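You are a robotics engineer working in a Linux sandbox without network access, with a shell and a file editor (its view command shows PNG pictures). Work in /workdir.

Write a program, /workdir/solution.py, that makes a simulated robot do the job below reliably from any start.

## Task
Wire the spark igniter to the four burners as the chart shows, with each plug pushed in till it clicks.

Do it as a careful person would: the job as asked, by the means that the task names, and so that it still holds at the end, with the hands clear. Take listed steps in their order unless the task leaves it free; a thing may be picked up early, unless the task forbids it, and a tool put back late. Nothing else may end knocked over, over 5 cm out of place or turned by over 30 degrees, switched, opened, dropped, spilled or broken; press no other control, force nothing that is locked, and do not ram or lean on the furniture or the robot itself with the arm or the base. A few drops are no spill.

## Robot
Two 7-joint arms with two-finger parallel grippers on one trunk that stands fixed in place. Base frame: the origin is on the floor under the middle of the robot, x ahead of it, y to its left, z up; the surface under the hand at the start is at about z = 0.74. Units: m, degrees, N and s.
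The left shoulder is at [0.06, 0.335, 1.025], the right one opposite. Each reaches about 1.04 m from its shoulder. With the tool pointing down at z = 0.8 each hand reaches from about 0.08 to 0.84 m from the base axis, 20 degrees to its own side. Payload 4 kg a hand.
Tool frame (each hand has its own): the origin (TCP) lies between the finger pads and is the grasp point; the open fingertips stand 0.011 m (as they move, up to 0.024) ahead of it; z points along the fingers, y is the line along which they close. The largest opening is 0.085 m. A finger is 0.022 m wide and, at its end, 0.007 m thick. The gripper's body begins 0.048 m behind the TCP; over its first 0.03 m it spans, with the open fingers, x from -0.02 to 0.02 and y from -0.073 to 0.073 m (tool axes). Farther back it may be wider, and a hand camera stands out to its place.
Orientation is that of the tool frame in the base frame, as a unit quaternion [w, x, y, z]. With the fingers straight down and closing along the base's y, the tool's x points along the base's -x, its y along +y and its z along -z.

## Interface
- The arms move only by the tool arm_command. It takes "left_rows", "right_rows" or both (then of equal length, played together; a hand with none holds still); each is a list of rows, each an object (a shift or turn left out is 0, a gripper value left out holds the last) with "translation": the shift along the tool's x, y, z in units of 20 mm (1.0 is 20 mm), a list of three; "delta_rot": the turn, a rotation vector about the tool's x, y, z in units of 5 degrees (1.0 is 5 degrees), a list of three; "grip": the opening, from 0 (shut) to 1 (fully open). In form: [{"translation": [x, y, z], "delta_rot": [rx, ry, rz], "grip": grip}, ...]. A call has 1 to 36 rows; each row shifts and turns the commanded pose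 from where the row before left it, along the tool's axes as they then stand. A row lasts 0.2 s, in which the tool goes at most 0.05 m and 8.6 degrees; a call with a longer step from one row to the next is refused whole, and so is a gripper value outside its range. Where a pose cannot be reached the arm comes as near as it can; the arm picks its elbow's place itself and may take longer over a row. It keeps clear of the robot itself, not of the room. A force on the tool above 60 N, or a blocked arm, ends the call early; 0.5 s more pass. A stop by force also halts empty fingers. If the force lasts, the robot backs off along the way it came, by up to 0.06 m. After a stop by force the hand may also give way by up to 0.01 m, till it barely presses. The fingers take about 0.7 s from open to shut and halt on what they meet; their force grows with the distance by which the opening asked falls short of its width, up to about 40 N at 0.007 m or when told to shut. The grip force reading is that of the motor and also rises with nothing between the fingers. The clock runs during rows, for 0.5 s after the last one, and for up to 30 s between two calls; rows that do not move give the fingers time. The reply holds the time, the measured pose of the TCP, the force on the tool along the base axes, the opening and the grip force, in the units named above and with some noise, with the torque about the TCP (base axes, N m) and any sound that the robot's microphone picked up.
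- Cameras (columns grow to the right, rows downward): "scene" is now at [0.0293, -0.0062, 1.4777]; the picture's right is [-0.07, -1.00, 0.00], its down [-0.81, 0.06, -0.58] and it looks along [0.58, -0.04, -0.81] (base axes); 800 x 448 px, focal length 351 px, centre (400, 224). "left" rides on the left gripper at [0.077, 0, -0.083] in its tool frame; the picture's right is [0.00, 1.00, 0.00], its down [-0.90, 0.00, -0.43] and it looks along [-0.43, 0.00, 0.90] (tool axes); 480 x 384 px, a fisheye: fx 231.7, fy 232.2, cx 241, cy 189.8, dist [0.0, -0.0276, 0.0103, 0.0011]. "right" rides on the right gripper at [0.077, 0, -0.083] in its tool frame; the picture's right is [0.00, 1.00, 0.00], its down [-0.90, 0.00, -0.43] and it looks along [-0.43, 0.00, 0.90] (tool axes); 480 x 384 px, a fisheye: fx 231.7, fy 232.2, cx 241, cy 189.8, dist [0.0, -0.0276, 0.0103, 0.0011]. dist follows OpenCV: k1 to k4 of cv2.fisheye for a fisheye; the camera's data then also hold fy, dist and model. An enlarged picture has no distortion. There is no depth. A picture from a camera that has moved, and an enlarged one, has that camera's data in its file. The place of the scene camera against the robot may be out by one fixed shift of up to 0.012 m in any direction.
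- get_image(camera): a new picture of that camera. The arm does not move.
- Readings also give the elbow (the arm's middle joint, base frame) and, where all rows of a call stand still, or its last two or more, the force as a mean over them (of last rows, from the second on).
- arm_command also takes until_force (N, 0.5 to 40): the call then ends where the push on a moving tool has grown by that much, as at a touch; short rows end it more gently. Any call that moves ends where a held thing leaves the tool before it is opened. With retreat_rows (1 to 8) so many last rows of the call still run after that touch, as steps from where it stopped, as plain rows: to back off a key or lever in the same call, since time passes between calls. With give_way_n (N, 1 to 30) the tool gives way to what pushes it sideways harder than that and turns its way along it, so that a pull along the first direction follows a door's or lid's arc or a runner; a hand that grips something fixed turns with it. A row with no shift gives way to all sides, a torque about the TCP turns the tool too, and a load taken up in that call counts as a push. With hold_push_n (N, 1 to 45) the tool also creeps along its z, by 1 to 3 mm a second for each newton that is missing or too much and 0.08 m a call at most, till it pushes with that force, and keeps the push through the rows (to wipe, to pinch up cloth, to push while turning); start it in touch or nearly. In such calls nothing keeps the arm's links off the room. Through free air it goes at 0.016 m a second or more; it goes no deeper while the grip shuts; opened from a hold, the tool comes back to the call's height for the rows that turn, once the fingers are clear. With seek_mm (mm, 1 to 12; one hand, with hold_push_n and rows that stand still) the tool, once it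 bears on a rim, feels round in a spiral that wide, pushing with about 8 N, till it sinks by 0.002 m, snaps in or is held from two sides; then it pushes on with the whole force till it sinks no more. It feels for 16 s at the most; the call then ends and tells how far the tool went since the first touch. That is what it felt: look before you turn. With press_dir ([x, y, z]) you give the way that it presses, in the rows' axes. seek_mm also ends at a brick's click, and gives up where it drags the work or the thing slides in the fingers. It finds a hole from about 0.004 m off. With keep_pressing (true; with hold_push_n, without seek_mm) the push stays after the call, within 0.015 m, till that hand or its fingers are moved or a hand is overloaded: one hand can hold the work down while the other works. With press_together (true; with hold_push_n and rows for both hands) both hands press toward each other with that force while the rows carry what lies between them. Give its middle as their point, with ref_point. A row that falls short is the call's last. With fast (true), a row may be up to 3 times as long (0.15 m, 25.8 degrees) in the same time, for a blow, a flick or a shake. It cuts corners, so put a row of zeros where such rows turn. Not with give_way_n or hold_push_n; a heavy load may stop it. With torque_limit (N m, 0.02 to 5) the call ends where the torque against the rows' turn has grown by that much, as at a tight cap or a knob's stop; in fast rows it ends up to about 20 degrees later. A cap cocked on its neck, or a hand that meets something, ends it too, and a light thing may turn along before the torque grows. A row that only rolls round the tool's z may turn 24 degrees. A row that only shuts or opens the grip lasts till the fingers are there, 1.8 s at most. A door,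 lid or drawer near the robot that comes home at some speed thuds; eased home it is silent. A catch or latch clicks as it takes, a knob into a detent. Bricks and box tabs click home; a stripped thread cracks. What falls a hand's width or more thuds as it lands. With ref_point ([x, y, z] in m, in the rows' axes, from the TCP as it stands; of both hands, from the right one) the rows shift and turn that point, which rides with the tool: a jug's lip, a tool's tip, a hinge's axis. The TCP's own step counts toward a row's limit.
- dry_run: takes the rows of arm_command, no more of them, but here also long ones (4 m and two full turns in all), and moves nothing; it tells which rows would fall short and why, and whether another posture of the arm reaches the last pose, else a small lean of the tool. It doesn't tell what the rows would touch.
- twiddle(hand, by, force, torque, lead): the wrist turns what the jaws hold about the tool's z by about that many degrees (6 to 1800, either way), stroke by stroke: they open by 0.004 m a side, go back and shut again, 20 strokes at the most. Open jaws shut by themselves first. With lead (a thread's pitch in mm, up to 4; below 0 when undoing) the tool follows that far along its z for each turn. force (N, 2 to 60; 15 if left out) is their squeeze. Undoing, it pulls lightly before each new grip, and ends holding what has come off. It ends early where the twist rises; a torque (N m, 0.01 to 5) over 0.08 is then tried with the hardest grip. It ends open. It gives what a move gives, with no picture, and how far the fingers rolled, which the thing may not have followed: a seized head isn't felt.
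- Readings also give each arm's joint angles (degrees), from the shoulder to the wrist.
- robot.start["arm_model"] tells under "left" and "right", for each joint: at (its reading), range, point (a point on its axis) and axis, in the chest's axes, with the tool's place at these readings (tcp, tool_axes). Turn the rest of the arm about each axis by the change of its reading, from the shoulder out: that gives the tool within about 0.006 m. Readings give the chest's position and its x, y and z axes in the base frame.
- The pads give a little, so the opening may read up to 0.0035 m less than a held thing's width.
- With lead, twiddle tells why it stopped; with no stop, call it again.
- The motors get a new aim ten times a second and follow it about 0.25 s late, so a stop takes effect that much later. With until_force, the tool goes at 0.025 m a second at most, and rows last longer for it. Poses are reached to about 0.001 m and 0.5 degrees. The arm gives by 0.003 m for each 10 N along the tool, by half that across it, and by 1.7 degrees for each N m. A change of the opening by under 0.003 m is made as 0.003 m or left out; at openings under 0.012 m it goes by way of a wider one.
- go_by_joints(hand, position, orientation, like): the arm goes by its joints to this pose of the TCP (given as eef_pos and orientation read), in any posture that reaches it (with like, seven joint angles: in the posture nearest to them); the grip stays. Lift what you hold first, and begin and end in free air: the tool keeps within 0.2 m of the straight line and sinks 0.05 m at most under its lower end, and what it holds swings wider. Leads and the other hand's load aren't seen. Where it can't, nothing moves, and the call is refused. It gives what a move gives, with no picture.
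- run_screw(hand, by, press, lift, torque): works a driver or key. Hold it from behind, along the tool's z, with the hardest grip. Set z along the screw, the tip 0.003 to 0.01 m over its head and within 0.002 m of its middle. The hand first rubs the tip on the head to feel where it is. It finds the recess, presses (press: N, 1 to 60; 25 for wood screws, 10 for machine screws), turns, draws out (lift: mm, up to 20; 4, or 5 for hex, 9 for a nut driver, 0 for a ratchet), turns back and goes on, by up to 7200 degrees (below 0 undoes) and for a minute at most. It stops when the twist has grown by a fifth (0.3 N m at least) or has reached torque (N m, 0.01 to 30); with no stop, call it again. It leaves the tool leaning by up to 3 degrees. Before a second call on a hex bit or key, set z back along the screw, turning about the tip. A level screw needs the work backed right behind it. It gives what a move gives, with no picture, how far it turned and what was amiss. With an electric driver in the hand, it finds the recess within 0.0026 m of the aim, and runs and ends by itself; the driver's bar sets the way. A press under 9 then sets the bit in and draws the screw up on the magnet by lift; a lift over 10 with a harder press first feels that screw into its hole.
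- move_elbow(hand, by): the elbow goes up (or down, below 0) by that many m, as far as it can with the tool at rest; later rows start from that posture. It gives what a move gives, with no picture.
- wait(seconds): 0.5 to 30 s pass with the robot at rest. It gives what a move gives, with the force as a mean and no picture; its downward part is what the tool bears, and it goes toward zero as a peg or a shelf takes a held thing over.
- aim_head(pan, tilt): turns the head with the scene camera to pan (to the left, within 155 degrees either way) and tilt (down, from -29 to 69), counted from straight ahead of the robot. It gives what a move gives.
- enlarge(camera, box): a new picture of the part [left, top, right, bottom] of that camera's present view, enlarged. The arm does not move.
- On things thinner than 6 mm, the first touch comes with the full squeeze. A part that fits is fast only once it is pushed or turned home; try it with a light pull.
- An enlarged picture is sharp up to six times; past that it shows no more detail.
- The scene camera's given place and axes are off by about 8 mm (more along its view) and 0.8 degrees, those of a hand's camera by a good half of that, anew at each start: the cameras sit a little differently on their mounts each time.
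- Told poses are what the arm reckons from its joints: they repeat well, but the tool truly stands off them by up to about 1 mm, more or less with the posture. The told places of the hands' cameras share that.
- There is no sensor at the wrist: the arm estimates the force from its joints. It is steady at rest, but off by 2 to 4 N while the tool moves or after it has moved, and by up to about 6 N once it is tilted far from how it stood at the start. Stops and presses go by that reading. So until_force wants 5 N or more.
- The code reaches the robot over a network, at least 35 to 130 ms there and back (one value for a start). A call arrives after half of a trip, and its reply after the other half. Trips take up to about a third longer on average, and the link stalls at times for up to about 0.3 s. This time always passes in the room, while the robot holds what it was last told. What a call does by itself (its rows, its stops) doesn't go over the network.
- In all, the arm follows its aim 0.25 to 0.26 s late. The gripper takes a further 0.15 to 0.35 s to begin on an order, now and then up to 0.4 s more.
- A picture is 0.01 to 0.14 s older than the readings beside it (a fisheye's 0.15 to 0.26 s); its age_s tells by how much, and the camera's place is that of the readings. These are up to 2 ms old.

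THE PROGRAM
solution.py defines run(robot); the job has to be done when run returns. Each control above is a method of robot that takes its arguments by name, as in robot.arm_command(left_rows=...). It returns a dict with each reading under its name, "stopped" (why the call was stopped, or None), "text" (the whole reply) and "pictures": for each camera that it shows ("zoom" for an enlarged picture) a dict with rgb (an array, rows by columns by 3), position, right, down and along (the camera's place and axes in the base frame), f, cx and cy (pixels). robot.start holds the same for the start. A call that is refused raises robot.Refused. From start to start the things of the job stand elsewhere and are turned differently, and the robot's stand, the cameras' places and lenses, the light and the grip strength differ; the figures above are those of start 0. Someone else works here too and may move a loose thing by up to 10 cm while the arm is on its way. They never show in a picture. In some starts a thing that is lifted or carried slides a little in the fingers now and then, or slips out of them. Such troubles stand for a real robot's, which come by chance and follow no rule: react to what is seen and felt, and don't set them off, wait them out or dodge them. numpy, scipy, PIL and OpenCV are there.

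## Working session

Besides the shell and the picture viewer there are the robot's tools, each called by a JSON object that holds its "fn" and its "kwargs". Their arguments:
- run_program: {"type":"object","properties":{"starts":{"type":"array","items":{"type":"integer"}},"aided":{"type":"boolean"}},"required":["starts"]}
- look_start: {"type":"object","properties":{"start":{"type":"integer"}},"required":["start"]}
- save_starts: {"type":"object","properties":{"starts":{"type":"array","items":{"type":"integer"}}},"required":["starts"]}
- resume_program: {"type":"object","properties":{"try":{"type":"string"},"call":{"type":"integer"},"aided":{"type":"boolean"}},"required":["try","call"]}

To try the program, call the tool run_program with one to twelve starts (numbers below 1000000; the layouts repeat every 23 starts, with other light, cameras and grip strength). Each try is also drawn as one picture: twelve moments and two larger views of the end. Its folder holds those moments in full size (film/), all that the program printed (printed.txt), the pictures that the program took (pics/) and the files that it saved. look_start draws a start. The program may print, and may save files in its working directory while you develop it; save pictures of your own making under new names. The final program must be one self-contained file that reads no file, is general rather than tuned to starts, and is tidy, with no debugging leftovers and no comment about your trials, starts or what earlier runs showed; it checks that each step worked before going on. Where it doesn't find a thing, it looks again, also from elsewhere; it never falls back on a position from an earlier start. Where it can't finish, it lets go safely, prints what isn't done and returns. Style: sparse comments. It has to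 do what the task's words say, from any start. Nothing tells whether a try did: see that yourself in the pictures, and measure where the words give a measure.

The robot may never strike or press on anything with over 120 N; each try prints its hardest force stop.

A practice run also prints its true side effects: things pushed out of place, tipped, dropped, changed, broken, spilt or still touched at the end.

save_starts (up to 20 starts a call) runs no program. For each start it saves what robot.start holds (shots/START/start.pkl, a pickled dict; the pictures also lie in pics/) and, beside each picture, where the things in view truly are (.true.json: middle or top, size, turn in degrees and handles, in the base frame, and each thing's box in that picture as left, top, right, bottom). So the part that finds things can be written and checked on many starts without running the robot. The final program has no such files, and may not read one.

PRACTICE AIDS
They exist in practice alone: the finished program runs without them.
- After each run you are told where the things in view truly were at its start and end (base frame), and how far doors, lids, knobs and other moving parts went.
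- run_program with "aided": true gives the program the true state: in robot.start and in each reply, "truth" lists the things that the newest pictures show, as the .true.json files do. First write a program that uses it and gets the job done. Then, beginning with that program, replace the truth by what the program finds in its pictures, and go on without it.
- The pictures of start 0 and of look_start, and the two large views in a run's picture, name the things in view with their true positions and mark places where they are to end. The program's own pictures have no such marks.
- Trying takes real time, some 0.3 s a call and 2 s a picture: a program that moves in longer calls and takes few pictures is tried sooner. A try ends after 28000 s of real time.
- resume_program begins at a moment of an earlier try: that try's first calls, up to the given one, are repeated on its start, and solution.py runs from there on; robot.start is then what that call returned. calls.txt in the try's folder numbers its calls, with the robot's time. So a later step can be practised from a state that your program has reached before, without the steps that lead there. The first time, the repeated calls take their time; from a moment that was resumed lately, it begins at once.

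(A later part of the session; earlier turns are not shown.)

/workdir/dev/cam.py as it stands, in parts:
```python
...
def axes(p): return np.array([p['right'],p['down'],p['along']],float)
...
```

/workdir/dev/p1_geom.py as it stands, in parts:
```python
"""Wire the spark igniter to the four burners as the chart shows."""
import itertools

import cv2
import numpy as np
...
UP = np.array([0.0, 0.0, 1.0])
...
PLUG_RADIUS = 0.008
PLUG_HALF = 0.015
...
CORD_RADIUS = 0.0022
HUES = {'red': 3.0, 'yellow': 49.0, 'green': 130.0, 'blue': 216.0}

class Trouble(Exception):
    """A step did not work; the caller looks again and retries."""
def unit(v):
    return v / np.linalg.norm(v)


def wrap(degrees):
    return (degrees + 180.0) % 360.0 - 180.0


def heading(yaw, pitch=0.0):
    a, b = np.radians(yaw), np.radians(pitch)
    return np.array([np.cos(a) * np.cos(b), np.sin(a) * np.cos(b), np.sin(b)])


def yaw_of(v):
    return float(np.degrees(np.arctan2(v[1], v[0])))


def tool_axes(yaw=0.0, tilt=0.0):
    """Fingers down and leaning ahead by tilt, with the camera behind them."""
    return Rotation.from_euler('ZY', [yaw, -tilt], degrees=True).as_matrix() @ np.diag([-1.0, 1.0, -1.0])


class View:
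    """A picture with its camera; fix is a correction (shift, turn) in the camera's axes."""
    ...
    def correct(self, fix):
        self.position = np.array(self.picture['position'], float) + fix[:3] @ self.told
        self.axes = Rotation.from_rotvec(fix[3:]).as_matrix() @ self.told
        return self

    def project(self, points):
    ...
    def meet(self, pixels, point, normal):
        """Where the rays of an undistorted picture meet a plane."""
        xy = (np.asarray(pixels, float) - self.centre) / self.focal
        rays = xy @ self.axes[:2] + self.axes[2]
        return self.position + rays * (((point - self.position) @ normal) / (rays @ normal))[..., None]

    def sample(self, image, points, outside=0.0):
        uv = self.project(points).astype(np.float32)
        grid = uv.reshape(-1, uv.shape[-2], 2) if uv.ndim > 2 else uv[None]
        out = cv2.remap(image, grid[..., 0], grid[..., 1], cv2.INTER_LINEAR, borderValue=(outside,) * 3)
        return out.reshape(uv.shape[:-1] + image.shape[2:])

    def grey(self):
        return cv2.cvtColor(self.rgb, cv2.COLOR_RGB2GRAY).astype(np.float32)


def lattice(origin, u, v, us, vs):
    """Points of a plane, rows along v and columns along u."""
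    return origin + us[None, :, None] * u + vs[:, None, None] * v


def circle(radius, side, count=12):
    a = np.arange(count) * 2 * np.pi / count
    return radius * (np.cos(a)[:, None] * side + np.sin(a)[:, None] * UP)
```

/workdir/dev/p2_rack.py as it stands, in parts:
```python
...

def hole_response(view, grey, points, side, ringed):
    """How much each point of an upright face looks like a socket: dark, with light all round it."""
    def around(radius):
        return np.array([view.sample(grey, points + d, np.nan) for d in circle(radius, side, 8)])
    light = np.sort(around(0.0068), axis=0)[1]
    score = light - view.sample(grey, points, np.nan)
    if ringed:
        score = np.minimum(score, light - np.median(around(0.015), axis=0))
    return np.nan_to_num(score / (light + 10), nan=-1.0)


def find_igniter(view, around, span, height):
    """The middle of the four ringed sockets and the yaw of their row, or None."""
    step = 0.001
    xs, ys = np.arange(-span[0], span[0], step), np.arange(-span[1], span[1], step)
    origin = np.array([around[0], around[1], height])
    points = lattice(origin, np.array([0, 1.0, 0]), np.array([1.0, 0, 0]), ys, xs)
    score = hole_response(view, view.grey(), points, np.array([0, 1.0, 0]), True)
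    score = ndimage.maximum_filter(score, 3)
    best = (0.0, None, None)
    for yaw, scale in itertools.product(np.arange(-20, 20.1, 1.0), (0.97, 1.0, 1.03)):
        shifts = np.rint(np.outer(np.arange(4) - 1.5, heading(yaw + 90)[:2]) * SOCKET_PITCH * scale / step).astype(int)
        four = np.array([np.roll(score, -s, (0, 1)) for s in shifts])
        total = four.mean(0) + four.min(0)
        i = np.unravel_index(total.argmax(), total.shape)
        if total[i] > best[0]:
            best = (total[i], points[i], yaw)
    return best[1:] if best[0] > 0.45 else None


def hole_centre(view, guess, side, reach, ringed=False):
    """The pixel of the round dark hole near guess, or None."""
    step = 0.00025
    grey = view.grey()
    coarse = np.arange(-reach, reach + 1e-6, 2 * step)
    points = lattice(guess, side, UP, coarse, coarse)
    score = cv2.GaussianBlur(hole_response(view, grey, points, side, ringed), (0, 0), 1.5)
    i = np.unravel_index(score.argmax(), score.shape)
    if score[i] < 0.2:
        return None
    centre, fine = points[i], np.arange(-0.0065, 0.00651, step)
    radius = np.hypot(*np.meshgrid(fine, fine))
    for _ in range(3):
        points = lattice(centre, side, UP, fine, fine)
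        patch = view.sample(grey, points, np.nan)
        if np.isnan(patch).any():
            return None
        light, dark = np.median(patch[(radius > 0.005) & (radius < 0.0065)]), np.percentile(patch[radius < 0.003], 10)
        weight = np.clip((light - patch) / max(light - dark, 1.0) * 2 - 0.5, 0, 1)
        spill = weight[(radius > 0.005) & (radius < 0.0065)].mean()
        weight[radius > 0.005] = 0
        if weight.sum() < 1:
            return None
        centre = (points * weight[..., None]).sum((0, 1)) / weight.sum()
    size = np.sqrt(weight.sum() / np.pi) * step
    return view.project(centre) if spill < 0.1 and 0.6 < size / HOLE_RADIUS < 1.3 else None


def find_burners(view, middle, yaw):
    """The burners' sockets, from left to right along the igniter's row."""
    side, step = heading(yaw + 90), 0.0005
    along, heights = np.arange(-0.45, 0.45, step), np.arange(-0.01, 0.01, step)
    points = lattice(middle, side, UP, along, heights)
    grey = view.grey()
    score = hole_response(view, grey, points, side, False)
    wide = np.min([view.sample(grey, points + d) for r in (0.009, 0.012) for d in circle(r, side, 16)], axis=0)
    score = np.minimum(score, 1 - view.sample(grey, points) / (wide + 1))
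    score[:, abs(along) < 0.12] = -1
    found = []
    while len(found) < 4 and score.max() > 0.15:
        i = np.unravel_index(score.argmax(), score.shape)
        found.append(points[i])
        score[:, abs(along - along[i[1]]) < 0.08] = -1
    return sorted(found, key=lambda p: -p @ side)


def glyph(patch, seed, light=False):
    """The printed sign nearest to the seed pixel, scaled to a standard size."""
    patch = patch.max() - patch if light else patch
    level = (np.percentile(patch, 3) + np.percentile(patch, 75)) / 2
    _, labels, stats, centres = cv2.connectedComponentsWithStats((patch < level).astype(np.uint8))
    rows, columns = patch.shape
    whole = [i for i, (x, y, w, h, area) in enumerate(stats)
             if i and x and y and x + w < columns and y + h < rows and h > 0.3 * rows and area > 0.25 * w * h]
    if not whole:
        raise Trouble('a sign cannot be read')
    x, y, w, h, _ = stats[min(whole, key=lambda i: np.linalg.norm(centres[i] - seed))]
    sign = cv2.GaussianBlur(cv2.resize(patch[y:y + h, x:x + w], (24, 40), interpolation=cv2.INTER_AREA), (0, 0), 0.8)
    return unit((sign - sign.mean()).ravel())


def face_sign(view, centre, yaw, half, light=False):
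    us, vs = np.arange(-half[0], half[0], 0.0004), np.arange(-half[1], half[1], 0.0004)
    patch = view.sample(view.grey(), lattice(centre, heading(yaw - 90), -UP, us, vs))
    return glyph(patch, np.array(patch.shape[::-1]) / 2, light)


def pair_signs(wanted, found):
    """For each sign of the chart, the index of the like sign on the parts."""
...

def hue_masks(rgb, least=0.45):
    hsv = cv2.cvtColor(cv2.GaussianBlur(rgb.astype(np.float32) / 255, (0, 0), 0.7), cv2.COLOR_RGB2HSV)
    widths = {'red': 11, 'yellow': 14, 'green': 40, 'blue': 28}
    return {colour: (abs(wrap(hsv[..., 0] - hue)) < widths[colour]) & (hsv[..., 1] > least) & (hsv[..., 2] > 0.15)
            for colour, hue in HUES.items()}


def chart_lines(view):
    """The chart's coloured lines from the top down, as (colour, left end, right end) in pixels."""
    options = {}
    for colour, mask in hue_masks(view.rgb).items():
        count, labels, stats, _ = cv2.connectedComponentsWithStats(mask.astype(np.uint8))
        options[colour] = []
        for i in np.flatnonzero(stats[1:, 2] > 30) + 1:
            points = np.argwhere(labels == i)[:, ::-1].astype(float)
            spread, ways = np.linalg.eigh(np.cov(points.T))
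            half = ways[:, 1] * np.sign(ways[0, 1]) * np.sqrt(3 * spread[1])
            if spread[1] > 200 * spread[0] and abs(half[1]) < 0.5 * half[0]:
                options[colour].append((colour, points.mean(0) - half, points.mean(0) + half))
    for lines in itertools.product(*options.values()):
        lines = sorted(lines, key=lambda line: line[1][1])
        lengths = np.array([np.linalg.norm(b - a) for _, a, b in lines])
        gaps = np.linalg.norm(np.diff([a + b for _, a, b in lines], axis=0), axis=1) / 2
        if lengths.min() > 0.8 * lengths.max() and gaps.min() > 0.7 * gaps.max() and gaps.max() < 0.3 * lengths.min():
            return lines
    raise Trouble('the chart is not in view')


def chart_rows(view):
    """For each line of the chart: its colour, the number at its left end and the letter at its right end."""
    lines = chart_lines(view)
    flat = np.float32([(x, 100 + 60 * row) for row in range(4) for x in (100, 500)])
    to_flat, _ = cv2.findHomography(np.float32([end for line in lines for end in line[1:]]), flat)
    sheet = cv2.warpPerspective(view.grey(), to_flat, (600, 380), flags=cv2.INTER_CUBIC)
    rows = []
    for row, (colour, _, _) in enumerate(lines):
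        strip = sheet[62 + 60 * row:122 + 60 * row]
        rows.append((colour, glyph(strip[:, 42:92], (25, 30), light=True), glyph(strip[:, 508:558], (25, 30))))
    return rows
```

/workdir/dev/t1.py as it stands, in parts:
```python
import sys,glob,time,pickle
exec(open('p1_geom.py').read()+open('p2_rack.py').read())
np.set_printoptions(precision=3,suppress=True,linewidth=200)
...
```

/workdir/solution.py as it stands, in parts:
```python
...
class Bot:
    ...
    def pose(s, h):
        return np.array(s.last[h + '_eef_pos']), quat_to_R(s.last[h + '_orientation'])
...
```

View /workdir/v/a.png

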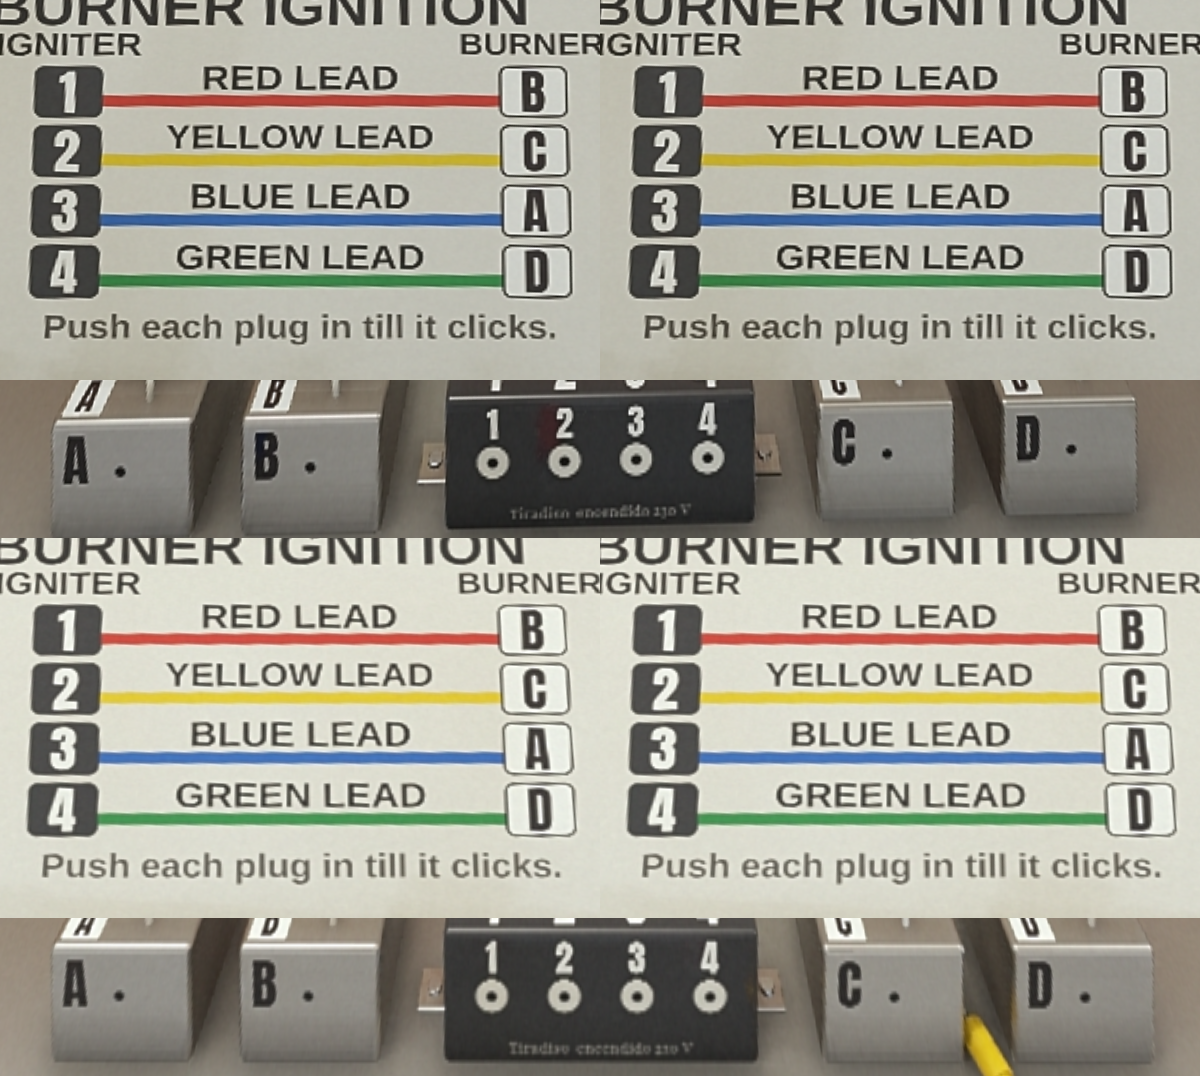

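```bash
cd /workdir/dev; python3 - <<'EOF'
s=open('p2_rack.py').read()
a=s.index('def hole_response'); b=s.index('def find_igniter')
s=s[:a]+'''def hole_response(view, grey, points, side, kind):
    """How much each point of an upright face looks like a socket: dark, with light all round it.

    kind is 'ringed' (a light ring on a dark face), 'plain' (a light face) or 'either'.
    """
    def around(radius):
        return np.array([view.sample(grey, points + d, np.nan) for d in circle(radius, side)])
    light = np.sort(around(0.0068), axis=0)[1]
    if kind == 'plain':
        light = np.minimum(light, around(0.011).min(0))
    score = light - view.sample(grey, points, np.nan)
    if kind == 'ringed':
        score = np.minimum(score, light - np.median(around(0.015), axis=0))
    return np.nan_to_num(score / (light + 10), nan=-1.0)


'''+s[b:]
s=s.replace("np.array([0, 1.0, 0]), True)","np.array([0, 1.0, 0]), 'ringed')")
s=s.replace("def hole_centre(view, guess, side, reach, ringed=False)","def hole_centre(view, guess, side, reach, kind)").replace("points, side, ringed), (0, 0)","points, side, kind), (0, 0)")
a=s.index('def find_burners'); b=s.index('def glyph')
s=s[:a]+'''def find_burners(view, middle, yaw):
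    """The burners' sockets, from left to right along the igniter's row."""
    side, along = heading(yaw + 90), np.arange(-0.45, 0.45, 0.0005)
    points = lattice(middle, side, UP, along, np.arange(-0.02, 0.02, 0.0005))
    score = hole_response(view, view.grey(), points, side, 'plain')
    score[:, abs(along) < 0.13] = -1
    found = []
    while len(found) < 4 and score.max() > 0.15:
        i = np.unravel_index(score.argmax(), score.shape)
        found.append(view.meet(view.project(points[i]), middle, UP))
        score[:, abs(along - along[i[1]]) < 0.09] = -1
    return sorted(found, key=lambda p: -p @ side)


def row_yaw(points):
    way = np.linalg.svd(points[:, :2] - points[:, :2].mean(0))[2][0]
    return wrap(yaw_of(way * np.sign(way[1])) - 90)


'''+s[b:]
a=s.index('def hue_masks'); b=s.index('def chart_lines')
s=s[:a]+s[b:]
s=s.replace("hue_masks(view.rgb).items()","view.masks.items()")
s=s.replace("strip[:, 42:92], (25, 30)","strip[:, 44:94], (25, 30)").replace("strip[:, 508:558], (25, 30)","strip[:, 509:559], (25, 30)")
s=s.replace("strip = sheet[62 + 60 * row:122 + 60 * row]","strip = sheet[64 + 60 * row:120 + 60 * row]")
open('p2_rack.py','w').write(s)

s=open('p1_geom.py').read()
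s=s.replace("import itertools\n","import itertools\nfrom functools import cached_property\n")
s=s.replace("HUES = {'red': 3.0, 'yellow': 49.0, 'green': 130.0, 'blue': 216.0}","HUES = {'red': (2, 12), 'yellow': (50, 15), 'green': (130, 40), 'blue': (216, 28)}")
s=s.replace('''        return cv2.cvtColor(self.rgb, cv2.COLOR_RGB2GRAY).astype(np.float32)
''','''        return cv2.cvtColor(self.rgb, cv2.COLOR_RGB2GRAY).astype(np.float32)

    @cached_property
    def masks(self):
        """Where each lead's colour shows, with the colour cast taken out."""
        rgb = cv2.GaussianBlur(self.rgb.astype(np.float32) / 255, (0, 0), 0.7)
        _, saturation, value = cv2.split(cv2.cvtColor(rgb, cv2.COLOR_RGB2HSV))
        neutral = (saturation < 0.28) & (value > 0.25) & (value < 0.95)
        level = 0.5
        if neutral.mean() > 0.03:
            cast = np.median(rgb[neutral] / rgb[neutral].mean(1, keepdims=True), axis=0)
            rgb, level = rgb / cast, np.median(value[neutral])
        hue, saturation, value = cv2.split(cv2.cvtColor(rgb, cv2.COLOR_RGB2HSV))
        chroma, masks = saturation * value, {}
        for colour, (middle, width) in HUES.items():
            mask = (abs(wrap(hue - middle)) < width) & (saturation > 0.4) & (chroma > 0.14 * level)
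            peak = cv2.dilate(chroma * mask, np.ones((15, 15), np.uint8))
            core = mask & (saturation > 0.52) & (chroma > 0.4 * level)
            labels, _ = ndimage.label(mask & (chroma > 0.3 * peak))
            masks[colour] = np.isin(labels, np.unique(labels[core])) & (labels > 0)
        return masks
''')
open('p1_geom.py','w').write(s)
EOF
cat > p3_plug.py <<'EOF'
# ---------------------------------------------------------------- plugs

class Plug:
    def __init__(self, colour, centre, yaw, pitch=0.0, score=0.0):
        self.colour, self.centre, self.yaw, self.pitch, self.score = colour, np.array(centre), yaw, pitch, score

    @property
    def axis(self):
        return heading(self.yaw, self.pitch)


def outline(view, centre, axis, behind):
    """Points on the edge of a plug as a camera sees it: both sides, both ends and the cord's sleeve."""
    offset = view.position - centre
    toward = offset - (offset @ axis) * axis
    near, across = unit(toward), unit(np.cross(axis, toward))
    limb = np.arccos(min(PLUG_RADIUS / np.linalg.norm(toward), 0.9))

    def ring(t, radius, angles):
        return centre + t * axis + radius * (np.outer(np.cos(angles), near) + np.outer(np.sin(angles), across))
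    sides = [ring(t, PLUG_RADIUS, [-limb, limb]) for t in np.linspace(-0.013, 0.013, 9)]
    front = np.linspace(-1.2, 1.2, 13) if behind[0] else np.pi + np.r_[-1.3:-0.6:6j, 0.6:1.3:7j]
    rear = np.r_[-1.3:-0.65:6j, 0.65:1.3:6j] + (np.pi if behind[1] else 0)
    ends = [ring(t, PLUG_RADIUS - 0.0002, a) for t, a in ((PLUG_HALF - 0.0003, front), (0.0003 - PLUG_HALF, rear))]
    sleeve = [ring(t, np.interp(t, [-0.025, -0.015], [0.003, 0.0045]), [-limb, limb]) for t in (-0.0245, -0.0235)]
    return np.vstack(sides + ends + sleeve)


def edge_distance(mask):
    mask = ndimage.binary_fill_holes(mask) if mask.mean() < 0 else mask
    inside = cv2.distanceTransform(mask.astype(np.uint8), cv2.DIST_L2, 5)
    outside = cv2.distanceTransform((~mask).astype(np.uint8), cv2.DIST_L2, 5)
    return cv2.GaussianBlur(np.minimum(np.where(mask, 0.5 - inside, outside - 0.5), 200), (0, 0), 1.0)


def fit_plug(views, guess, spread):
    """Refine a plug's pose on its outline; spread says how far centre, yaw and pitch may stray.

    The score is the share of the outline that lies on an edge of the plug's colour.
    """
    start = np.r_[guess.centre * 1000, guess.yaw, guess.pitch]
    spread = np.array(spread) * [1000, 1000, 1000, 1, 1]
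    fields = [edge_distance(view.masks[guess.colour]) for view in views]
    ranges = [(view.position - guess.centre) @ guess.axis for view in views]

    def misses(x):
        centre, axis, out = x[:3] / 1000, heading(x[3], x[4]), []
        for view, field, t in zip(views, fields, ranges):
            pixels = view.project(outline(view, centre, axis, (t < PLUG_HALF, t < -PLUG_HALF)))
            size = 1000 * ((guess.centre - view.position) @ view.axes[2]) / view.focal[0]
            out.append(size * ndimage.map_coordinates(field, pixels.T[::-1], order=1, mode='nearest'))
        return np.concatenate(out)

    def residuals(x, soft):
        m = misses(x)
        return np.r_[np.sign(m) * soft * np.sqrt(np.log1p((m / soft) ** 2)) / 0.3, (x - start) / spread]
    x = start
    for soft in (3.0, 1.0, 0.3):
        x = x + least_squares(lambda d: residuals(x + d - 1, soft), np.ones(5), diff_step=0.02, max_nfev=25).x - 1
    return Plug(guess.colour, x[:3] / 1000, wrap(x[3]), x[4], float(np.mean(abs(misses(x)) < 0.7)))


def plug_candidates(view, colour, points):
    """Plugs of one colour on a level 1 mm lattice (rows along x, columns along y), best first."""
    mask = view.masks[colour].astype(np.float32)
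    flat = (view.sample(mask, points) > 0.5).astype(np.uint8)
    depth = cv2.distanceTransform(np.pad(flat, 1), cv2.DIST_L2, 5)[1:-1, 1:-1]
    labels, count = ndimage.label(depth > 4.6)
    body = [(t, s) for t in (-0.012, -0.006, 0, 0.006, 0.012) for s in (-0.006, 0, 0.006)]
    cord = [(t, 0) for t in (-0.02, -0.024, -0.028, -0.033, -0.038)]
    beside = [(t, s) for t in (-0.01, 0, 0.01) for s in (-0.0115, 0.0115)] + [(-0.027, -0.008), (-0.027, 0.008)]
    ahead = [(0.026, 0), (0.031, 0), (0.036, 0), (0.026, -0.005), (0.026, 0.005)]
    probes = np.array(body + cord + beside + ahead)
    weights = np.concatenate([np.full(len(g), w / len(g)) for g, w in
                              ((body, 0.7), (cord, 0.3), (beside, -0.5), (ahead, -0.3))])
    yaws = np.arange(-180, 180, 6.0)
    shapes = np.array([np.outer(probes[:, 0], heading(a)) + np.outer(probes[:, 1], heading(a + 90)) for a in yaws])
    shifts = np.array([(x, y, 0) for x in range(-8, 9, 2) for y in range(-8, 9, 2)]) / 1000
    mask, found = cv2.GaussianBlur(mask, (0, 0), 1.0), []
    for i in range(1, count + 1):
        if (labels == i).sum() > 1500:
            continue
        centres = points[labels == i].mean(0) + shifts
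        score = view.sample(mask, centres[:, None, None] + shapes[None]) @ weights
        best = score > score.max() - 0.02
        j, k = np.unravel_index(score.argmax(), score.shape)
        best[:, abs(wrap(yaws - yaws[k])) > 30] = False
        js, ks = np.nonzero(best)
        found.append(Plug(colour, centres[js].mean(0), yaws[k] + wrap(yaws[ks] - yaws[k]).mean(), 0.0, score.max()))
    kept = []
    for plug in sorted(found, key=lambda p: -p.score):
        if plug.score > 0.5 and all(np.linalg.norm(plug.centre - other.centre) > 0.015 for other in kept):
            kept.append(plug)
    return kept


def level_lattice(centre, half_x, half_y):
    return lattice(np.asarray(centre, float), heading(90), heading(0),
                   np.arange(-half_y, half_y, 0.001), np.arange(-half_x, half_x, 0.001))


EOF
sed -i '/binary_fill_holes/d' p3_plug.py
cat > lib.py <<'EOF'
import sys,glob,time,pickle,json,os
_d=os.path.dirname(os.path.abspath(__file__)) if '__file__' in globals() else '.'
exec(''.join(open('/workdir/dev/'+f).read() for f in sorted(os.listdir('/workdir/dev')) if f[0]=='p' and f[1].isdigit()))
np.set_printoptions(precision=4,suppress=True,linewidth=200)
def load(f): return list(pickle.load(open(f,'rb'))['pictures'].values())[0]
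def truth(f): return pickle.load(open(f,'rb'))['truth']
def pic(f):
    p=json.load(open(f[:-4]+'.json')); p['rgb']=cv2.imread(f)[:,:,::-1].copy(); return p
def overlay(v,plugs=(),scale=1):
    im=v.rgb.copy()
    for c,m in v.masks.items():
        e=m&~ndimage.binary_erosion(m); im[e]=(255,255,255)
    im=cv2.resize(im,None,fx=scale,fy=scale,interpolation=cv2.INTER_NEAREST)
    for p in plugs:
        t=(v.position-p.centre)@p.axis
        for u in v.project(outline(v,p.centre,p.axis,(t<PLUG_HALF,t<-PLUG_HALF))): cv2.circle(im,tuple(np.rint((u+.5)*scale-.5).astype(int)),1,(0,0,0),-1)
    return im[:,:,::-1]
EOF
cat > t2.py <<'EOF'
from lib import *
for s in range(12):
    D=f'../runs/008_start{s}/'
    v=View(load(D+'z2.pkl')); t=time.time()
    T=truth(D+'z2.pkl'); T=T['things'] if isinstance(T,dict) else T
    pts=level_lattice((0.55,0,0.748),0.3,0.6); out=[]
    for c in HUES:
        for p in plug_candidates(v,c,pts):
            q=min([x for x in T if x['name']==c+' plug'],key=lambda x:np.linalg.norm(p.centre-x['centre']))
            d=(p.centre-q['centre'])*1000
            out.append('%s%.2f(%d,%d,%d)'%(c[0],p.score,d[0],d[1],wrap(p.yaw-q['yaw']-90)))
    print(s,round(time.time()-t,1),' '.join(out))
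    m,yaw=find_igniter(v,(0.7,0),(0.22,0.35),0.784); b=find_burners(v,m,yaw); yaw=row_yaw(np.array(b))
    v=View(load(D+'z1.pkl'))
    try:
        rows=chart_rows(v)
        L=[face_sign(v,p+0.028*heading(yaw+90)+0.007*UP,yaw,(0.016,0.024)) for p in b]
        N=[face_sign(v,m+(1.5-i)*0.046*heading(yaw+90)+0.023*UP,yaw,(0.015,0.0145),True) for i in range(4)]
        a=np.array([r[2] for r in rows])@np.array(L).T; n=np.array([r[1] for r in rows])@np.array(N).T
        def margin(a):
            t=sorted(sum(a[i,j] for i,j in enumerate(p)) for p in itertools.permutations(range(4))); i,j=linear_sum_assignment(-a); return j,round(t[-1]-t[-2],2),round(a[i,j].min(),2)
        print('    ',round(yaw,1),[r[0] for r in rows],margin(a),margin(n))
    except Trouble as e: print('    ',e)
D='../runs/005_start1/'; fix=np.r_[-0.001,0.0052,-0.0001,np.radians([-0.2939,0.2137,-0.1525])]
ims=[]
for n,c,y in (('w7',(0.569,0.097,0.748),-25),('g0',(0.569,0.097,0.748),-25),('g1',(0.569,0.097,0.748),-25),('g4',(0.599,0.138,0.773),-1)):
    v=View(load(D+n+'.pkl'),fix); t=time.time()
    p=fit_plug([v],Plug('red',np.array(c)+[0.002,-0.001,0],y+4),(0.01,0.01,0.01,10,10)); print(n,p.centre,p.yaw,p.pitch,p.score,time.time()-t)
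    ims.append(overlay(v,[p],2)[:640,240:720] if n!='w7' else overlay(v,[p],2)[200:840,140:620])
cv2.imwrite('../v/a.png',np.hstack(ims))
EOF
python3 t2.py
```

```text
0 0.3 r0.88(-23,0,0) r0.86(-22,1,0) y0.94(-20,1,1) y0.93(-22,2,1) g0.84(-20,5,2) g0.80(-21,2,2) b0.89(-23,-1,3) b0.87(-24,0,3)
     0.2 ['red', 'yellow', 'blue', 'green'] (array([1, 2, 0, 3]), np.float32(0.38), np.float32(0.94)) (array([0, 1, 2, 3]), np.float32(1.08), np.float32(0.9))
1 0.3 r0.91(-11,10,1) r0.90(-11,12,1) y0.93(-13,11,-2) y0.92(-13,11,-2) y0.64(-28,8,166) g0.77(-10,12,-2) g0.75(-12,14,-2) b0.90(-11,12,1) b0.85(-10,15,1)
     -0.4 ['red', 'yellow', 'blue', 'green'] (array([1, 2, 0, 3]), np.float32(0.32), np.float32(0.92)) (array([0, 1, 2, 3]), np.float32(0.97), np.float32(0.91))
2 0.3 r0.92(27,-11,-1) r0.91(27,-6,-1) y0.94(23,-7,-3) y0.92(24,-11,2) g0.84(26,-21,-1) g0.83(30,-16,0) b0.93(18,1,1) b0.92(23,-1,0)
     0.5 ['red', 'yellow', 'blue', 'green'] (array([1, 2, 0, 3]), np.float32(0.29), np.float32(0.84)) (array([0, 1, 2, 3]), np.float32(1.0), np.float32(0.89))
3 0.3 r0.93(16,-8,0) r0.91(13,-6,-1) y0.95(17,-7,1) y0.93(20,-8,1) g0.85(18,-12,-1) g0.79(17,-9,2) b0.93(16,-5,0) b0.92(13,-4,0)
     0.8 ['red', 'yellow', 'blue', 'green'] (array([1, 2, 0, 3]), np.float32(0.38), np.float32(0.93)) (array([0, 1, 2, 3]), np.float32(1.03), np.float32(0.9))
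4 0.3 r0.88(0,-7,2) r0.87(1,-7,2) y0.92(0,-7,0) y0.85(0,-9,-1) g0.77(0,-6,-1) g0.73(0,-6,-2) b0.90(0,-6,2) b0.90(0,-7,2)
     -0.0 ['red', 'yellow', 'blue', 'green'] (array([1, 2, 0, 3]), np.float32(0.33), np.float32(0.94)) (array([0, 1, 2, 3]), np.float32(0.89), np.float32(0.84))
5 0.3 r0.91(-8,7,0) r0.91(-11,8,0) y0.93(-5,7,0) y0.91(-6,8,1) g0.86(-4,8,2) g0.84(-6,8,2) b0.87(-11,7,1) b0.82(-14,7,1)
     0.7 ['red', 'yellow', 'blue', 'green'] (array([1, 2, 0, 3]), np.float32(0.34), np.float32(0.92)) (array([0, 1, 2, 3]), np.float32(1.17), np.float32(0.89))
6 0.3 r0.87(-2,-1,1) r0.87(-3,0,3) y0.92(-3,0,0) y0.92(-4,-1,0) g0.82(-5,-2,0) g0.79(-4,-1,0) b0.87(-2,1,1) b0.87(-3,2,0)
     -0.3 ['red', 'yellow', 'blue', 'green'] (array([1, 2, 0, 3]), np.float32(0.33), np.float32(0.92)) (array([0, 1, 2, 3]), np.float32(0.86), np.float32(0.84))
7 0.3 r0.92(9,13,0) r0.90(8,17,0) y0.94(10,12,0) y0.88(14,8,-1) g0.87(11,3,-1) g0.85(11,7,0) b0.94(1,17,0) b0.92(5,15,-1)
     1.1 ['red', 'yellow', 'blue', 'green'] (array([1, 2, 0, 3]), np.float32(0.36), np.float32(0.96)) (array([0, 1, 2, 3]), np.float32(1.1), np.float32(0.91))
8 0.2 r0.91(32,13,-1) r0.89(31,17,2) y0.93(32,12,0) y0.92(31,9,0) g0.84(33,9,-1) g0.80(32,8,-1) b0.92(31,26,0) b0.91(34,23,-2)
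     -0.5 ['red', 'yellow', 'blue', 'green'] (array([1, 2, 0, 3]), np.float32(0.33), np.float32(0.91)) (array([0, 1, 2, 3]), np.float32(0.97), np.float32(0.87))
9 0.3 r0.91(-8,12,0) r0.90(-10,11,1) y0.95(-6,13,1) y0.94(-5,13,1) g0.82(1,11,1) g0.74(-1,12,1) b0.90(-12,11,3) b0.87(-7,9,3)
     1.2 ['red', 'yellow', 'blue', 'green'] (array([1, 2, 0, 3]), np.float32(0.33), np.float32(0.96)) (array([0, 1, 2, 3]), np.float32(0.91), np.float32(0.93))
10 0.2 r0.90(11,-11,-1) r0.88(9,-10,-1) y0.93(11,-11,-2) y0.93(10,-14,-2) y0.52(186,12,127) g0.83(10,-18,0) g0.77(10,-15,0) b0.87(7,-10,0) b0.83(8,-10,1)
     0.4 ['red', 'yellow', 'blue', 'green'] (array([1, 2, 0, 3]), np.float32(0.3), np.float32(0.86)) (array([0, 1, 2, 3]), np.float32(0.96), np.float32(0.88))
11 0.3 r0.90(2,-4,-1) r0.89(3,-4,-1) y0.90(3,-3,0) y0.85(2,-4,-1) y0.51(149,129,87) g0.83(1,-2,-3) g0.82(-1,-4,-3) b0.89(6,-3,0) b0.88(5,-2,2)
     -0.6 ['red', 'yellow', 'blue', 'green'] (array([1, 2, 0, 3]), np.float32(0.25), np.float32(0.89)) (array([0, 1, 2, 3]), np.float32(1.03), np.float32(0.84))
w7 [0.5693 0.096  0.7468] -24.991224234293753 -0.9547052619626542 1.0 0.07834339141845703
g0 [0.5707 0.0967 0.7455] -25.33983221281548 1.2911010797470128 1.0 0.06093931198120117
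g1 [0.5724 0.0948 0.746 ] -25.132696784198032 3.7054916362621695 1.0 0.06279802322387695
g4 [0.6021 0.137  0.7699] -0.6944249947673882 2.194887676964049 0.9361702127659575 0.08954381942749023
```

View /workdir/v/a.png

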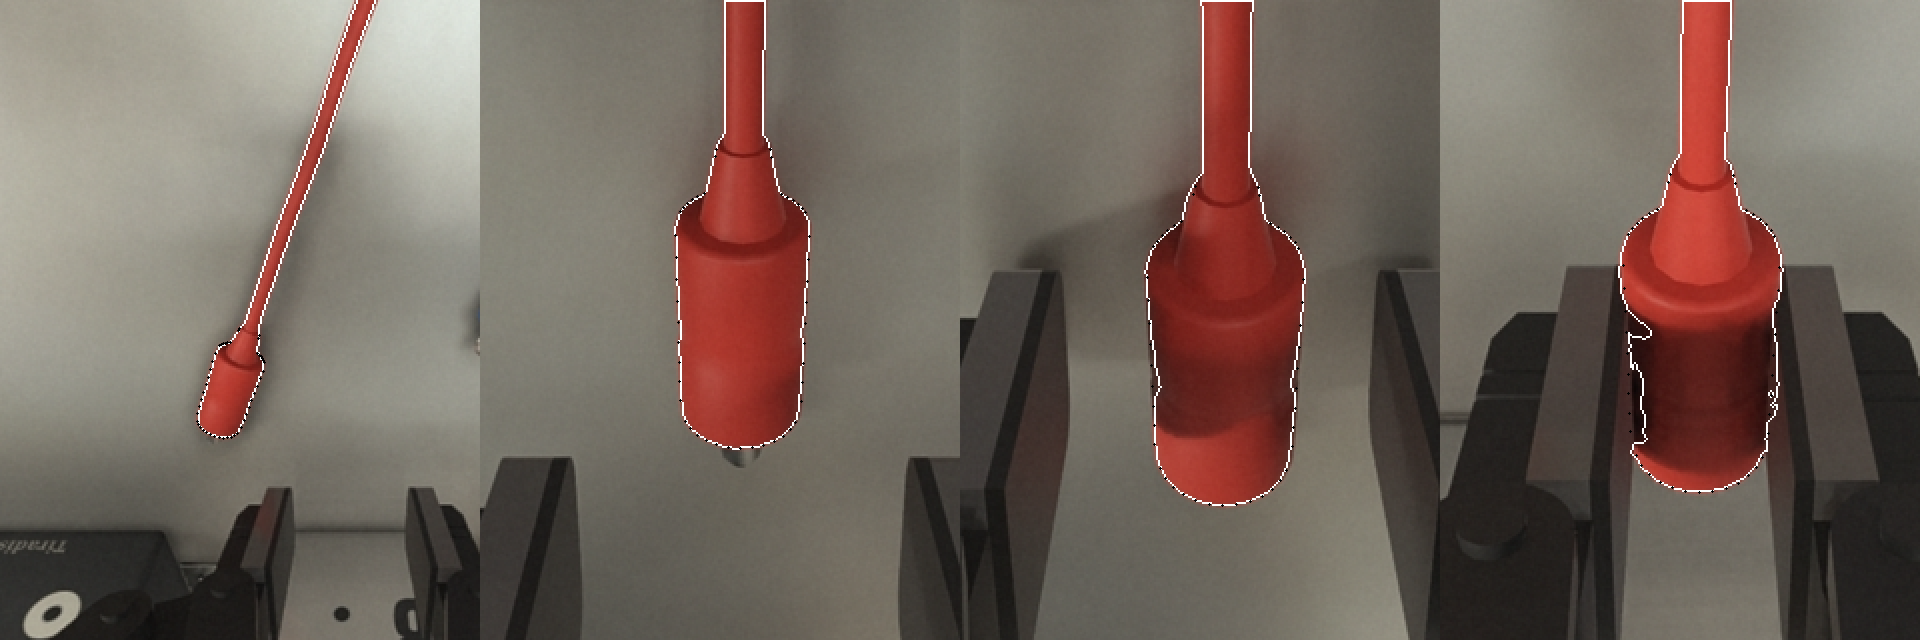

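```bash
cd /workdir/dev; cat > p4_arm.py <<'EOF'
# ---------------------------------------------------------------- arms

FULL_OPENING = 0.085
FINGER_TIP = 0.024
FINGER_HALF = 0.011


def rows_between(start, end, step, turn):
    (p0, r0), (p1, r1) = start, end
    spin = Rotation.from_matrix(r0.T @ r1).as_rotvec()
    count = int(max(1, np.ceil(np.linalg.norm(p1 - p0) / step), np.ceil(np.degrees(np.linalg.norm(spin)) / turn)))
    frames = [r0 @ Rotation.from_rotvec(spin * i / count).as_matrix() for i in range(count)]
    return [{'translation': (r.T @ (p1 - p0) / count / 0.02).tolist(),
             'delta_rot': (np.degrees(spin) / count / 5).tolist()} for r in frames]


def enlarged(robot, camera, whole, points, fix):
    """An enlarged picture that holds the given points; whole is the camera's full view as it stands."""
    pixels = whole.project(np.asarray(points).reshape(-1, 3))
    size = np.array(whole.rgb.shape[1::-1], float)
    shape = size if camera == 'scene' else np.full(2, size.min())
    half = shape / 2 * np.clip((np.ptp(pixels, axis=0) / shape).max(), 1 / 6, 1)
    middle = np.clip((pixels.min(0) + pixels.max(0)) / 2, half, size - half)
    box = [int(v) for v in np.rint(np.r_[middle - half, middle + half])]
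    return View(robot.enlarge(camera=camera, box=box)['pictures']['zoom'], fix)


def cube(centre, half):
    return centre + np.array(list(itertools.product((-1, 1), repeat=3))) * half


class Arm:
    def __init__(self, robot, name, sounds):
        self.robot, self.name, self.sounds = robot, name, sounds
        self.sign = 1 if name == 'left' else -1
        self.note(robot.start)
        self.aim = self.pose
        self.fix = np.zeros(6)
        self.sockets = None
        position, axes = self.pose
        self.camera = robot.start['pictures'][name]
        self.mount = {key: axes.T @ self.camera[key] for key in ('right', 'down', 'along')}
        self.lens = axes.T @ (self.camera['position'] - position)
        model = robot.start['arm_model'][name]
        shoulder, elbow, wrist = (np.array(model['point'][i]) for i in (1, 3, 5))
        self.shoulder = shoulder + robot.start['chest position']
        self.span = np.linalg.norm(elbow - shoulder) + np.linalg.norm(wrist - elbow)
        self.hand_length = np.linalg.norm(model['tcp'] - wrist)

    def note(self, reply):
        w, x, y, z = reply[self.name + '_orientation']
        self.pose = (np.array(reply[self.name + '_eef_pos']), Rotation.from_quat([x, y, z, w]).as_matrix())
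        self.force = np.array(reply[self.name + '_wrist_force'])
        self.width = reply[self.name + '_grip_width']
        self.reply = reply
        if reply.get('heard'):
            self.sounds.append(str(reply['heard']))
            print('   heard', reply['heard'], reply['clock'])  #DBG
        return reply['stopped']

    def slack(self, position, axes):
        """How much reach the arm has left at this pose."""
        return self.span - np.linalg.norm(position - self.hand_length * axes[:, 2] - self.shoulder)

    def command(self, rows, **options):
        stopped = self.note(self.robot.arm_command(**{self.name + '_rows': rows}, **options))
        if stopped:
            self.aim = self.pose
            print('   stop', self.name, self.reply['clock'], self.pose[0], self.force, stopped[:90])  #DBG
        return stopped

    def move(self, *poses, step=0.035, turn=7.0, opening=None, **options):
        """Straight through the poses; returns why it stopped, if it did."""
        rows = []
        for start, end in zip((self.aim,) + poses, poses):
            rows += rows_between(start, end, step, turn)
        if opening is not None:
            rows[0]['grip'] = opening / FULL_OPENING
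        self.aim = poses[-1]
        for i in range(0, len(rows), 36):
            stopped = self.command(rows[i:i + 36], **options)
            if stopped:
                return stopped
        return None

    def go(self, *poses, **options):
        """A move through free air that has to arrive."""
        stopped = self.move(*poses, **options)
        if not stopped and self.error(poses[-1]) > 0.003:
            self.settle()
            if self.error(poses[-1]) > 0.003:
                print('   short', self.name, poses[-1][0], self.pose[0], self.error(poses[-1]), self.reply['text'][-200:])  #DBG
                self.aim = self.pose
                stopped = self.move(poses[-1], **options)
        if stopped or self.error(poses[-1]) > 0.006:
            self.aim = self.pose
            raise Trouble(f'the {self.name} hand did not get where it should')

    def error(self, pose):
        turn = Rotation.from_matrix(pose[1].T @ self.pose[1]).magnitude()
        return max(np.linalg.norm(pose[0] - self.pose[0]), 0.1 * turn)

    def shifted(self, shift):
        return self.aim[0] + shift, self.aim[1]

    def settle(self):
        self.note(self.robot.wait(seconds=0.5))

    def grip(self, opening):
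        self.command([{'grip': opening / FULL_OPENING}])

    def look(self, points):
        self.settle()
        position, axes = self.pose
        whole = dict(self.camera, position=position + axes @ self.lens, **{k: axes @ v for k, v in self.mount.items()})
        return enlarged(self.robot, self.name, View(whole, self.fix), points, self.fix)

    def rest_pose(self):
        return np.array([0.33, 0.45 * self.sign, 1.08]), tool_axes()

    def travel(self, pose, height, **options):
        """To a pose by way of a safe height."""
        here, there = self.aim[0].copy(), pose[0].copy()
        here[2], there[2] = max(here[2], height), max(there[2], height)
        way = [(here, self.aim[1])] if here[2] > self.aim[0][2] + 0.001 else []
        way += [(there, pose[1])] if there[2] > pose[0][2] + 0.001 else []
        self.go(*way, pose, **options)


def adjust(sightings, sockets, spread):
    """Camera correction and socket places that best explain (view, socket index, pixel) sightings."""
    scale = np.r_[[0.006] * 3, [0.01] * 3, np.full(sockets.size, spread)]

    def residuals(x):
        fix, places = (x * scale)[:6], sockets + (x * scale)[6:].reshape(-1, 3)
        views = {view: view.correct(fix) for view, _, _ in sightings}
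        misses = [(views[view].project(places[i]) - pixel) / 0.5 for view, i, pixel in sightings]
        misses = np.concatenate(misses)
        return np.r_[np.sign(misses) * 2 * np.sqrt(np.log1p((misses / 2) ** 2)), x]
    x = np.zeros(len(scale))
    x = least_squares(lambda x: np.r_[np.concatenate([v.correct((x * scale)[:6]).project(sockets[i] + (x * scale)[6 + 3 * i:9 + 3 * i]) - u for v, i, u in sightings]), x], x).x
    x = least_squares(residuals, x).x
    worst = residuals(x)[:2 * len(sightings)]
    print('   adjust', len(sightings), (x * scale)[:3] * 1000, np.degrees((x * scale)[3:6]), 'rms', worst.std() / 2, abs(worst).max() / 2)  #DBG
    return (x * scale)[:6], sockets + (x * scale)[6:].reshape(-1, 3)


EOF
cat > p5_bench.py <<'EOF'
# ---------------------------------------------------------------- the bench

class Bench:
    """What is known of the bench. Sockets 0 to 3 are the igniter's, 4 to 7 the burners', from the left."""

    def __init__(self, robot):
        self.robot = robot
        self.sounds = []
        self.arms = [Arm(robot, name, self.sounds) for name in ('left', 'right')]
        self.scene_fix = np.zeros(6)
        self.scene = None
        self.sockets = None
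        self.yaw = 0.0
        self.table = TABLE
        self.wiring = {}
        self.seated = {}

    @property
    def normal(self):
        return heading(self.yaw)

    @property
    def side(self):
        return heading(self.yaw + 90)

    def depth(self, points):
        """How far points lie behind the fronts of the boxes."""
        return (points - self.sockets.mean(0)) @ self.normal

    def park(self, arm):
        if arm.error(arm.rest_pose()) > 0.01:
            arm.travel(arm.rest_pose(), self.table + 0.16)

    def aim_head(self, pan, tilt):
        self.robot.aim_head(pan=pan, tilt=tilt)
        self.scene = self.robot.get_image(camera='scene')['pictures']['scene']

    def look(self, points):
        return enlarged(self.robot, 'scene', View(self.scene, self.scene_fix), points, self.scene_fix)

    def survey(self):
        for arm in self.arms:
            self.park(arm)
        for pan, tilt in ((0, 52), (8, 46), (-8, 48), (20, 52), (-20, 52)):
            self.aim_head(pan, tilt)
            try:
                sightings = self.find_sockets()
                self.read_chart()
                break
            except Trouble as trouble:
                print('looking again:', trouble)
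        else:
            raise Trouble('the igniter, the burners and the chart were not all found')
        for arm in self.arms:
            self.calibrate(arm)
            self.park(arm)
        self.sockets = np.array([np.nanmean([arm.sockets[i] for arm in self.arms], axis=0) for i in range(8)])
        if np.isnan(self.sockets).any():
            raise Trouble('a socket was not seen from close by')
        for arm in self.arms:
            arm.sockets = np.where(np.isnan(arm.sockets), self.sockets, arm.sockets)
        self.yaw = row_yaw(self.sockets)
        self.table = self.sockets[:, 2].mean() - SOCKET_HEIGHT
        self.scene_fix, _ = adjust(sightings, self.sockets, 0.0005)
        print('sockets', self.yaw, self.table, '\n', np.hstack([arm.sockets for arm in self.arms]), self.wiring)  #DBG

    def find_sockets(self):
        height = TABLE + SOCKET_HEIGHT
        view = self.look(cube(np.array([0.68, 0, height]), [0.2, 0.5, 0]))
        igniter = find_igniter(view, (0.68, 0), (0.25, 0.35), height)
        if igniter is None:
            raise Trouble('the igniter is not in view')
        view = self.look(cube(igniter[0], [0.05, 0.42, 0]))
        middle, yaw = find_igniter(view, igniter[0], (0.04, 0.12), height) or igniter
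        burners = find_burners(view, middle, yaw)
        if len(burners) < 4:
            raise Trouble('not all burners are in view')
        self.yaw = row_yaw(np.array(burners))
        self.sockets = np.array([middle + (1.5 - i) * SOCKET_PITCH * self.side for i in range(4)] + burners)
        if abs(self.depth(self.sockets)).max() > 0.01:
            raise Trouble('the sockets do not lie in a row')
        self.numbers = [face_sign(view, p + 0.023 * UP, self.yaw, (0.015, 0.0145), light=True) for p in self.sockets[:4]]
        self.letters = [face_sign(view, p + 0.028 * self.side + 0.007 * UP, self.yaw, (0.016, 0.024)) for p in burners]
        pixels = [hole_centre(view, p, self.side, 0.004, 'either') for p in self.sockets]
        return [(view, i, view.project(self.sockets[i]) if pixel is None else pixel) for i, pixel in enumerate(pixels)]

    def read_chart(self):
        behind = self.sockets.mean(0) + 0.22 * self.normal + 0.11 * UP
        colours, numbers, letters = zip(*chart_rows(self.look(cube(behind, [0.08, 0.34, 0.12]))))
        ends = zip(pair_signs(numbers, self.numbers), pair_signs(letters, self.letters))
        self.wiring = {colour: (int(number), 4 + int(letter)) for colour, (number, letter) in zip(colours, ends)}

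    def calibrate(self, arm):
        """Measure the sockets and the hand camera's true mounting from several sides."""
        stations = [(0.02, 0, 30, 0.25), (0.24, 0, 30, 0.19), (0.0, -25, 42, 0.18), (0.12, 30, 25, 0.19),
                    (0.03, 10, 8, 0.2), (0.25, -22, 38, 0.18), (0.22, 15, 20, 0.2), (0.05, 0, 35, 0.17)]
        own = [i for i in range(8) if i < 4 or (self.sockets[i] - self.sockets[:4].mean(0)) @ self.side * arm.sign > 0]
        guess, places, sightings = self.sockets.copy(), self.sockets.copy(), []
        for number, (offset, yaw, tilt, distance) in enumerate(stations):
            target = places[:4].mean(0) + offset * arm.sign * self.side
            axes = tool_axes(self.yaw + yaw * arm.sign, tilt)
            camera = target - distance * (axes @ arm.mount['along'])
            try:
                arm.travel((camera - axes @ arm.lens, axes), 0.0, opening=FULL_OPENING)
            except Trouble:
                continue
            view = arm.look(cube(target, [0.03, 0.12, 0.03]))
            if not sightings:
                igniter = find_igniter(view, places[:4].mean(0), (0.06, 0.13), places[:4, 2].mean())
                if igniter is None:
                    continue
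                guess = places = places + igniter[0] - places[:4].mean(0)
            for i in own:
                known = any(j == i for _, j, _ in sightings)
                reach = 0.016 if i >= 4 and not known else 0.01
                pixel = hole_centre(view, places[i], self.side, reach, 'ringed' if i < 4 else 'plain')
                if pixel is not None:
                    sightings.append((view, i, pixel))
            if sightings:
                arm.fix, places = adjust(sightings, guess, 0.02)
            counts = np.bincount([i for _, i, _ in sightings], minlength=8)
            if number >= 5 and counts[own].min() >= 2:
                break
        if not sightings:
            raise Trouble(f'the {arm.name} hand does not see the igniter')
        print('   counts', counts)  #DBG
        arm.sockets = np.where((counts >= 2)[:, None], places, np.nan)


EOF
cat > e6.py <<'EOF'
def run(robot):
    np.set_printoptions(precision=4,suppress=True,linewidth=200)
    b = Bench(robot)
    b.survey()
    for arm in b.arms:
        for x,y in ((0.62,0.3),(0.62,0.0),(0.42,0.2),(0.42,-0.05)):
            p=np.array([x,y*arm.sign,0.80]); out=[]
            for yaw in (-170,-130,-90,-60,-40,40,60,90,130,170):
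                rows=rows_between(arm.aim,(p,tool_axes(0,15)),0.1,20)+rows_between((p,tool_axes(0,15)),(p,tool_axes(yaw,15)),0.1,10)
                r=robot.dry_run(**{arm.name+'_rows':rows})
                if x==0.62 and y==0 and yaw in(-170,-90,40): print({k:v for k,v in r.items() if k!='truth'})
                out.append((yaw,len(r['text'])))
            print(arm.name,x,y,out)
EOF
cat > build.sh <<'EOF'
#!/bin/bash
# build.sh [experiment.py]  -> dev build;  build.sh final -> debugging lines stripped
cd /workdir/dev
if [ "$1" = final ]; then cat p[0-9]_*.py | grep -v '#DBG' > ../solution.py
else cat p[0-9]_*.py $1 > ../solution.py; fi
python3 -m py_compile ../solution.py && rm -rf ../__pycache__
EOF
chmod +x build.sh; ./build.sh e6.py
```

```text
(no output)
```

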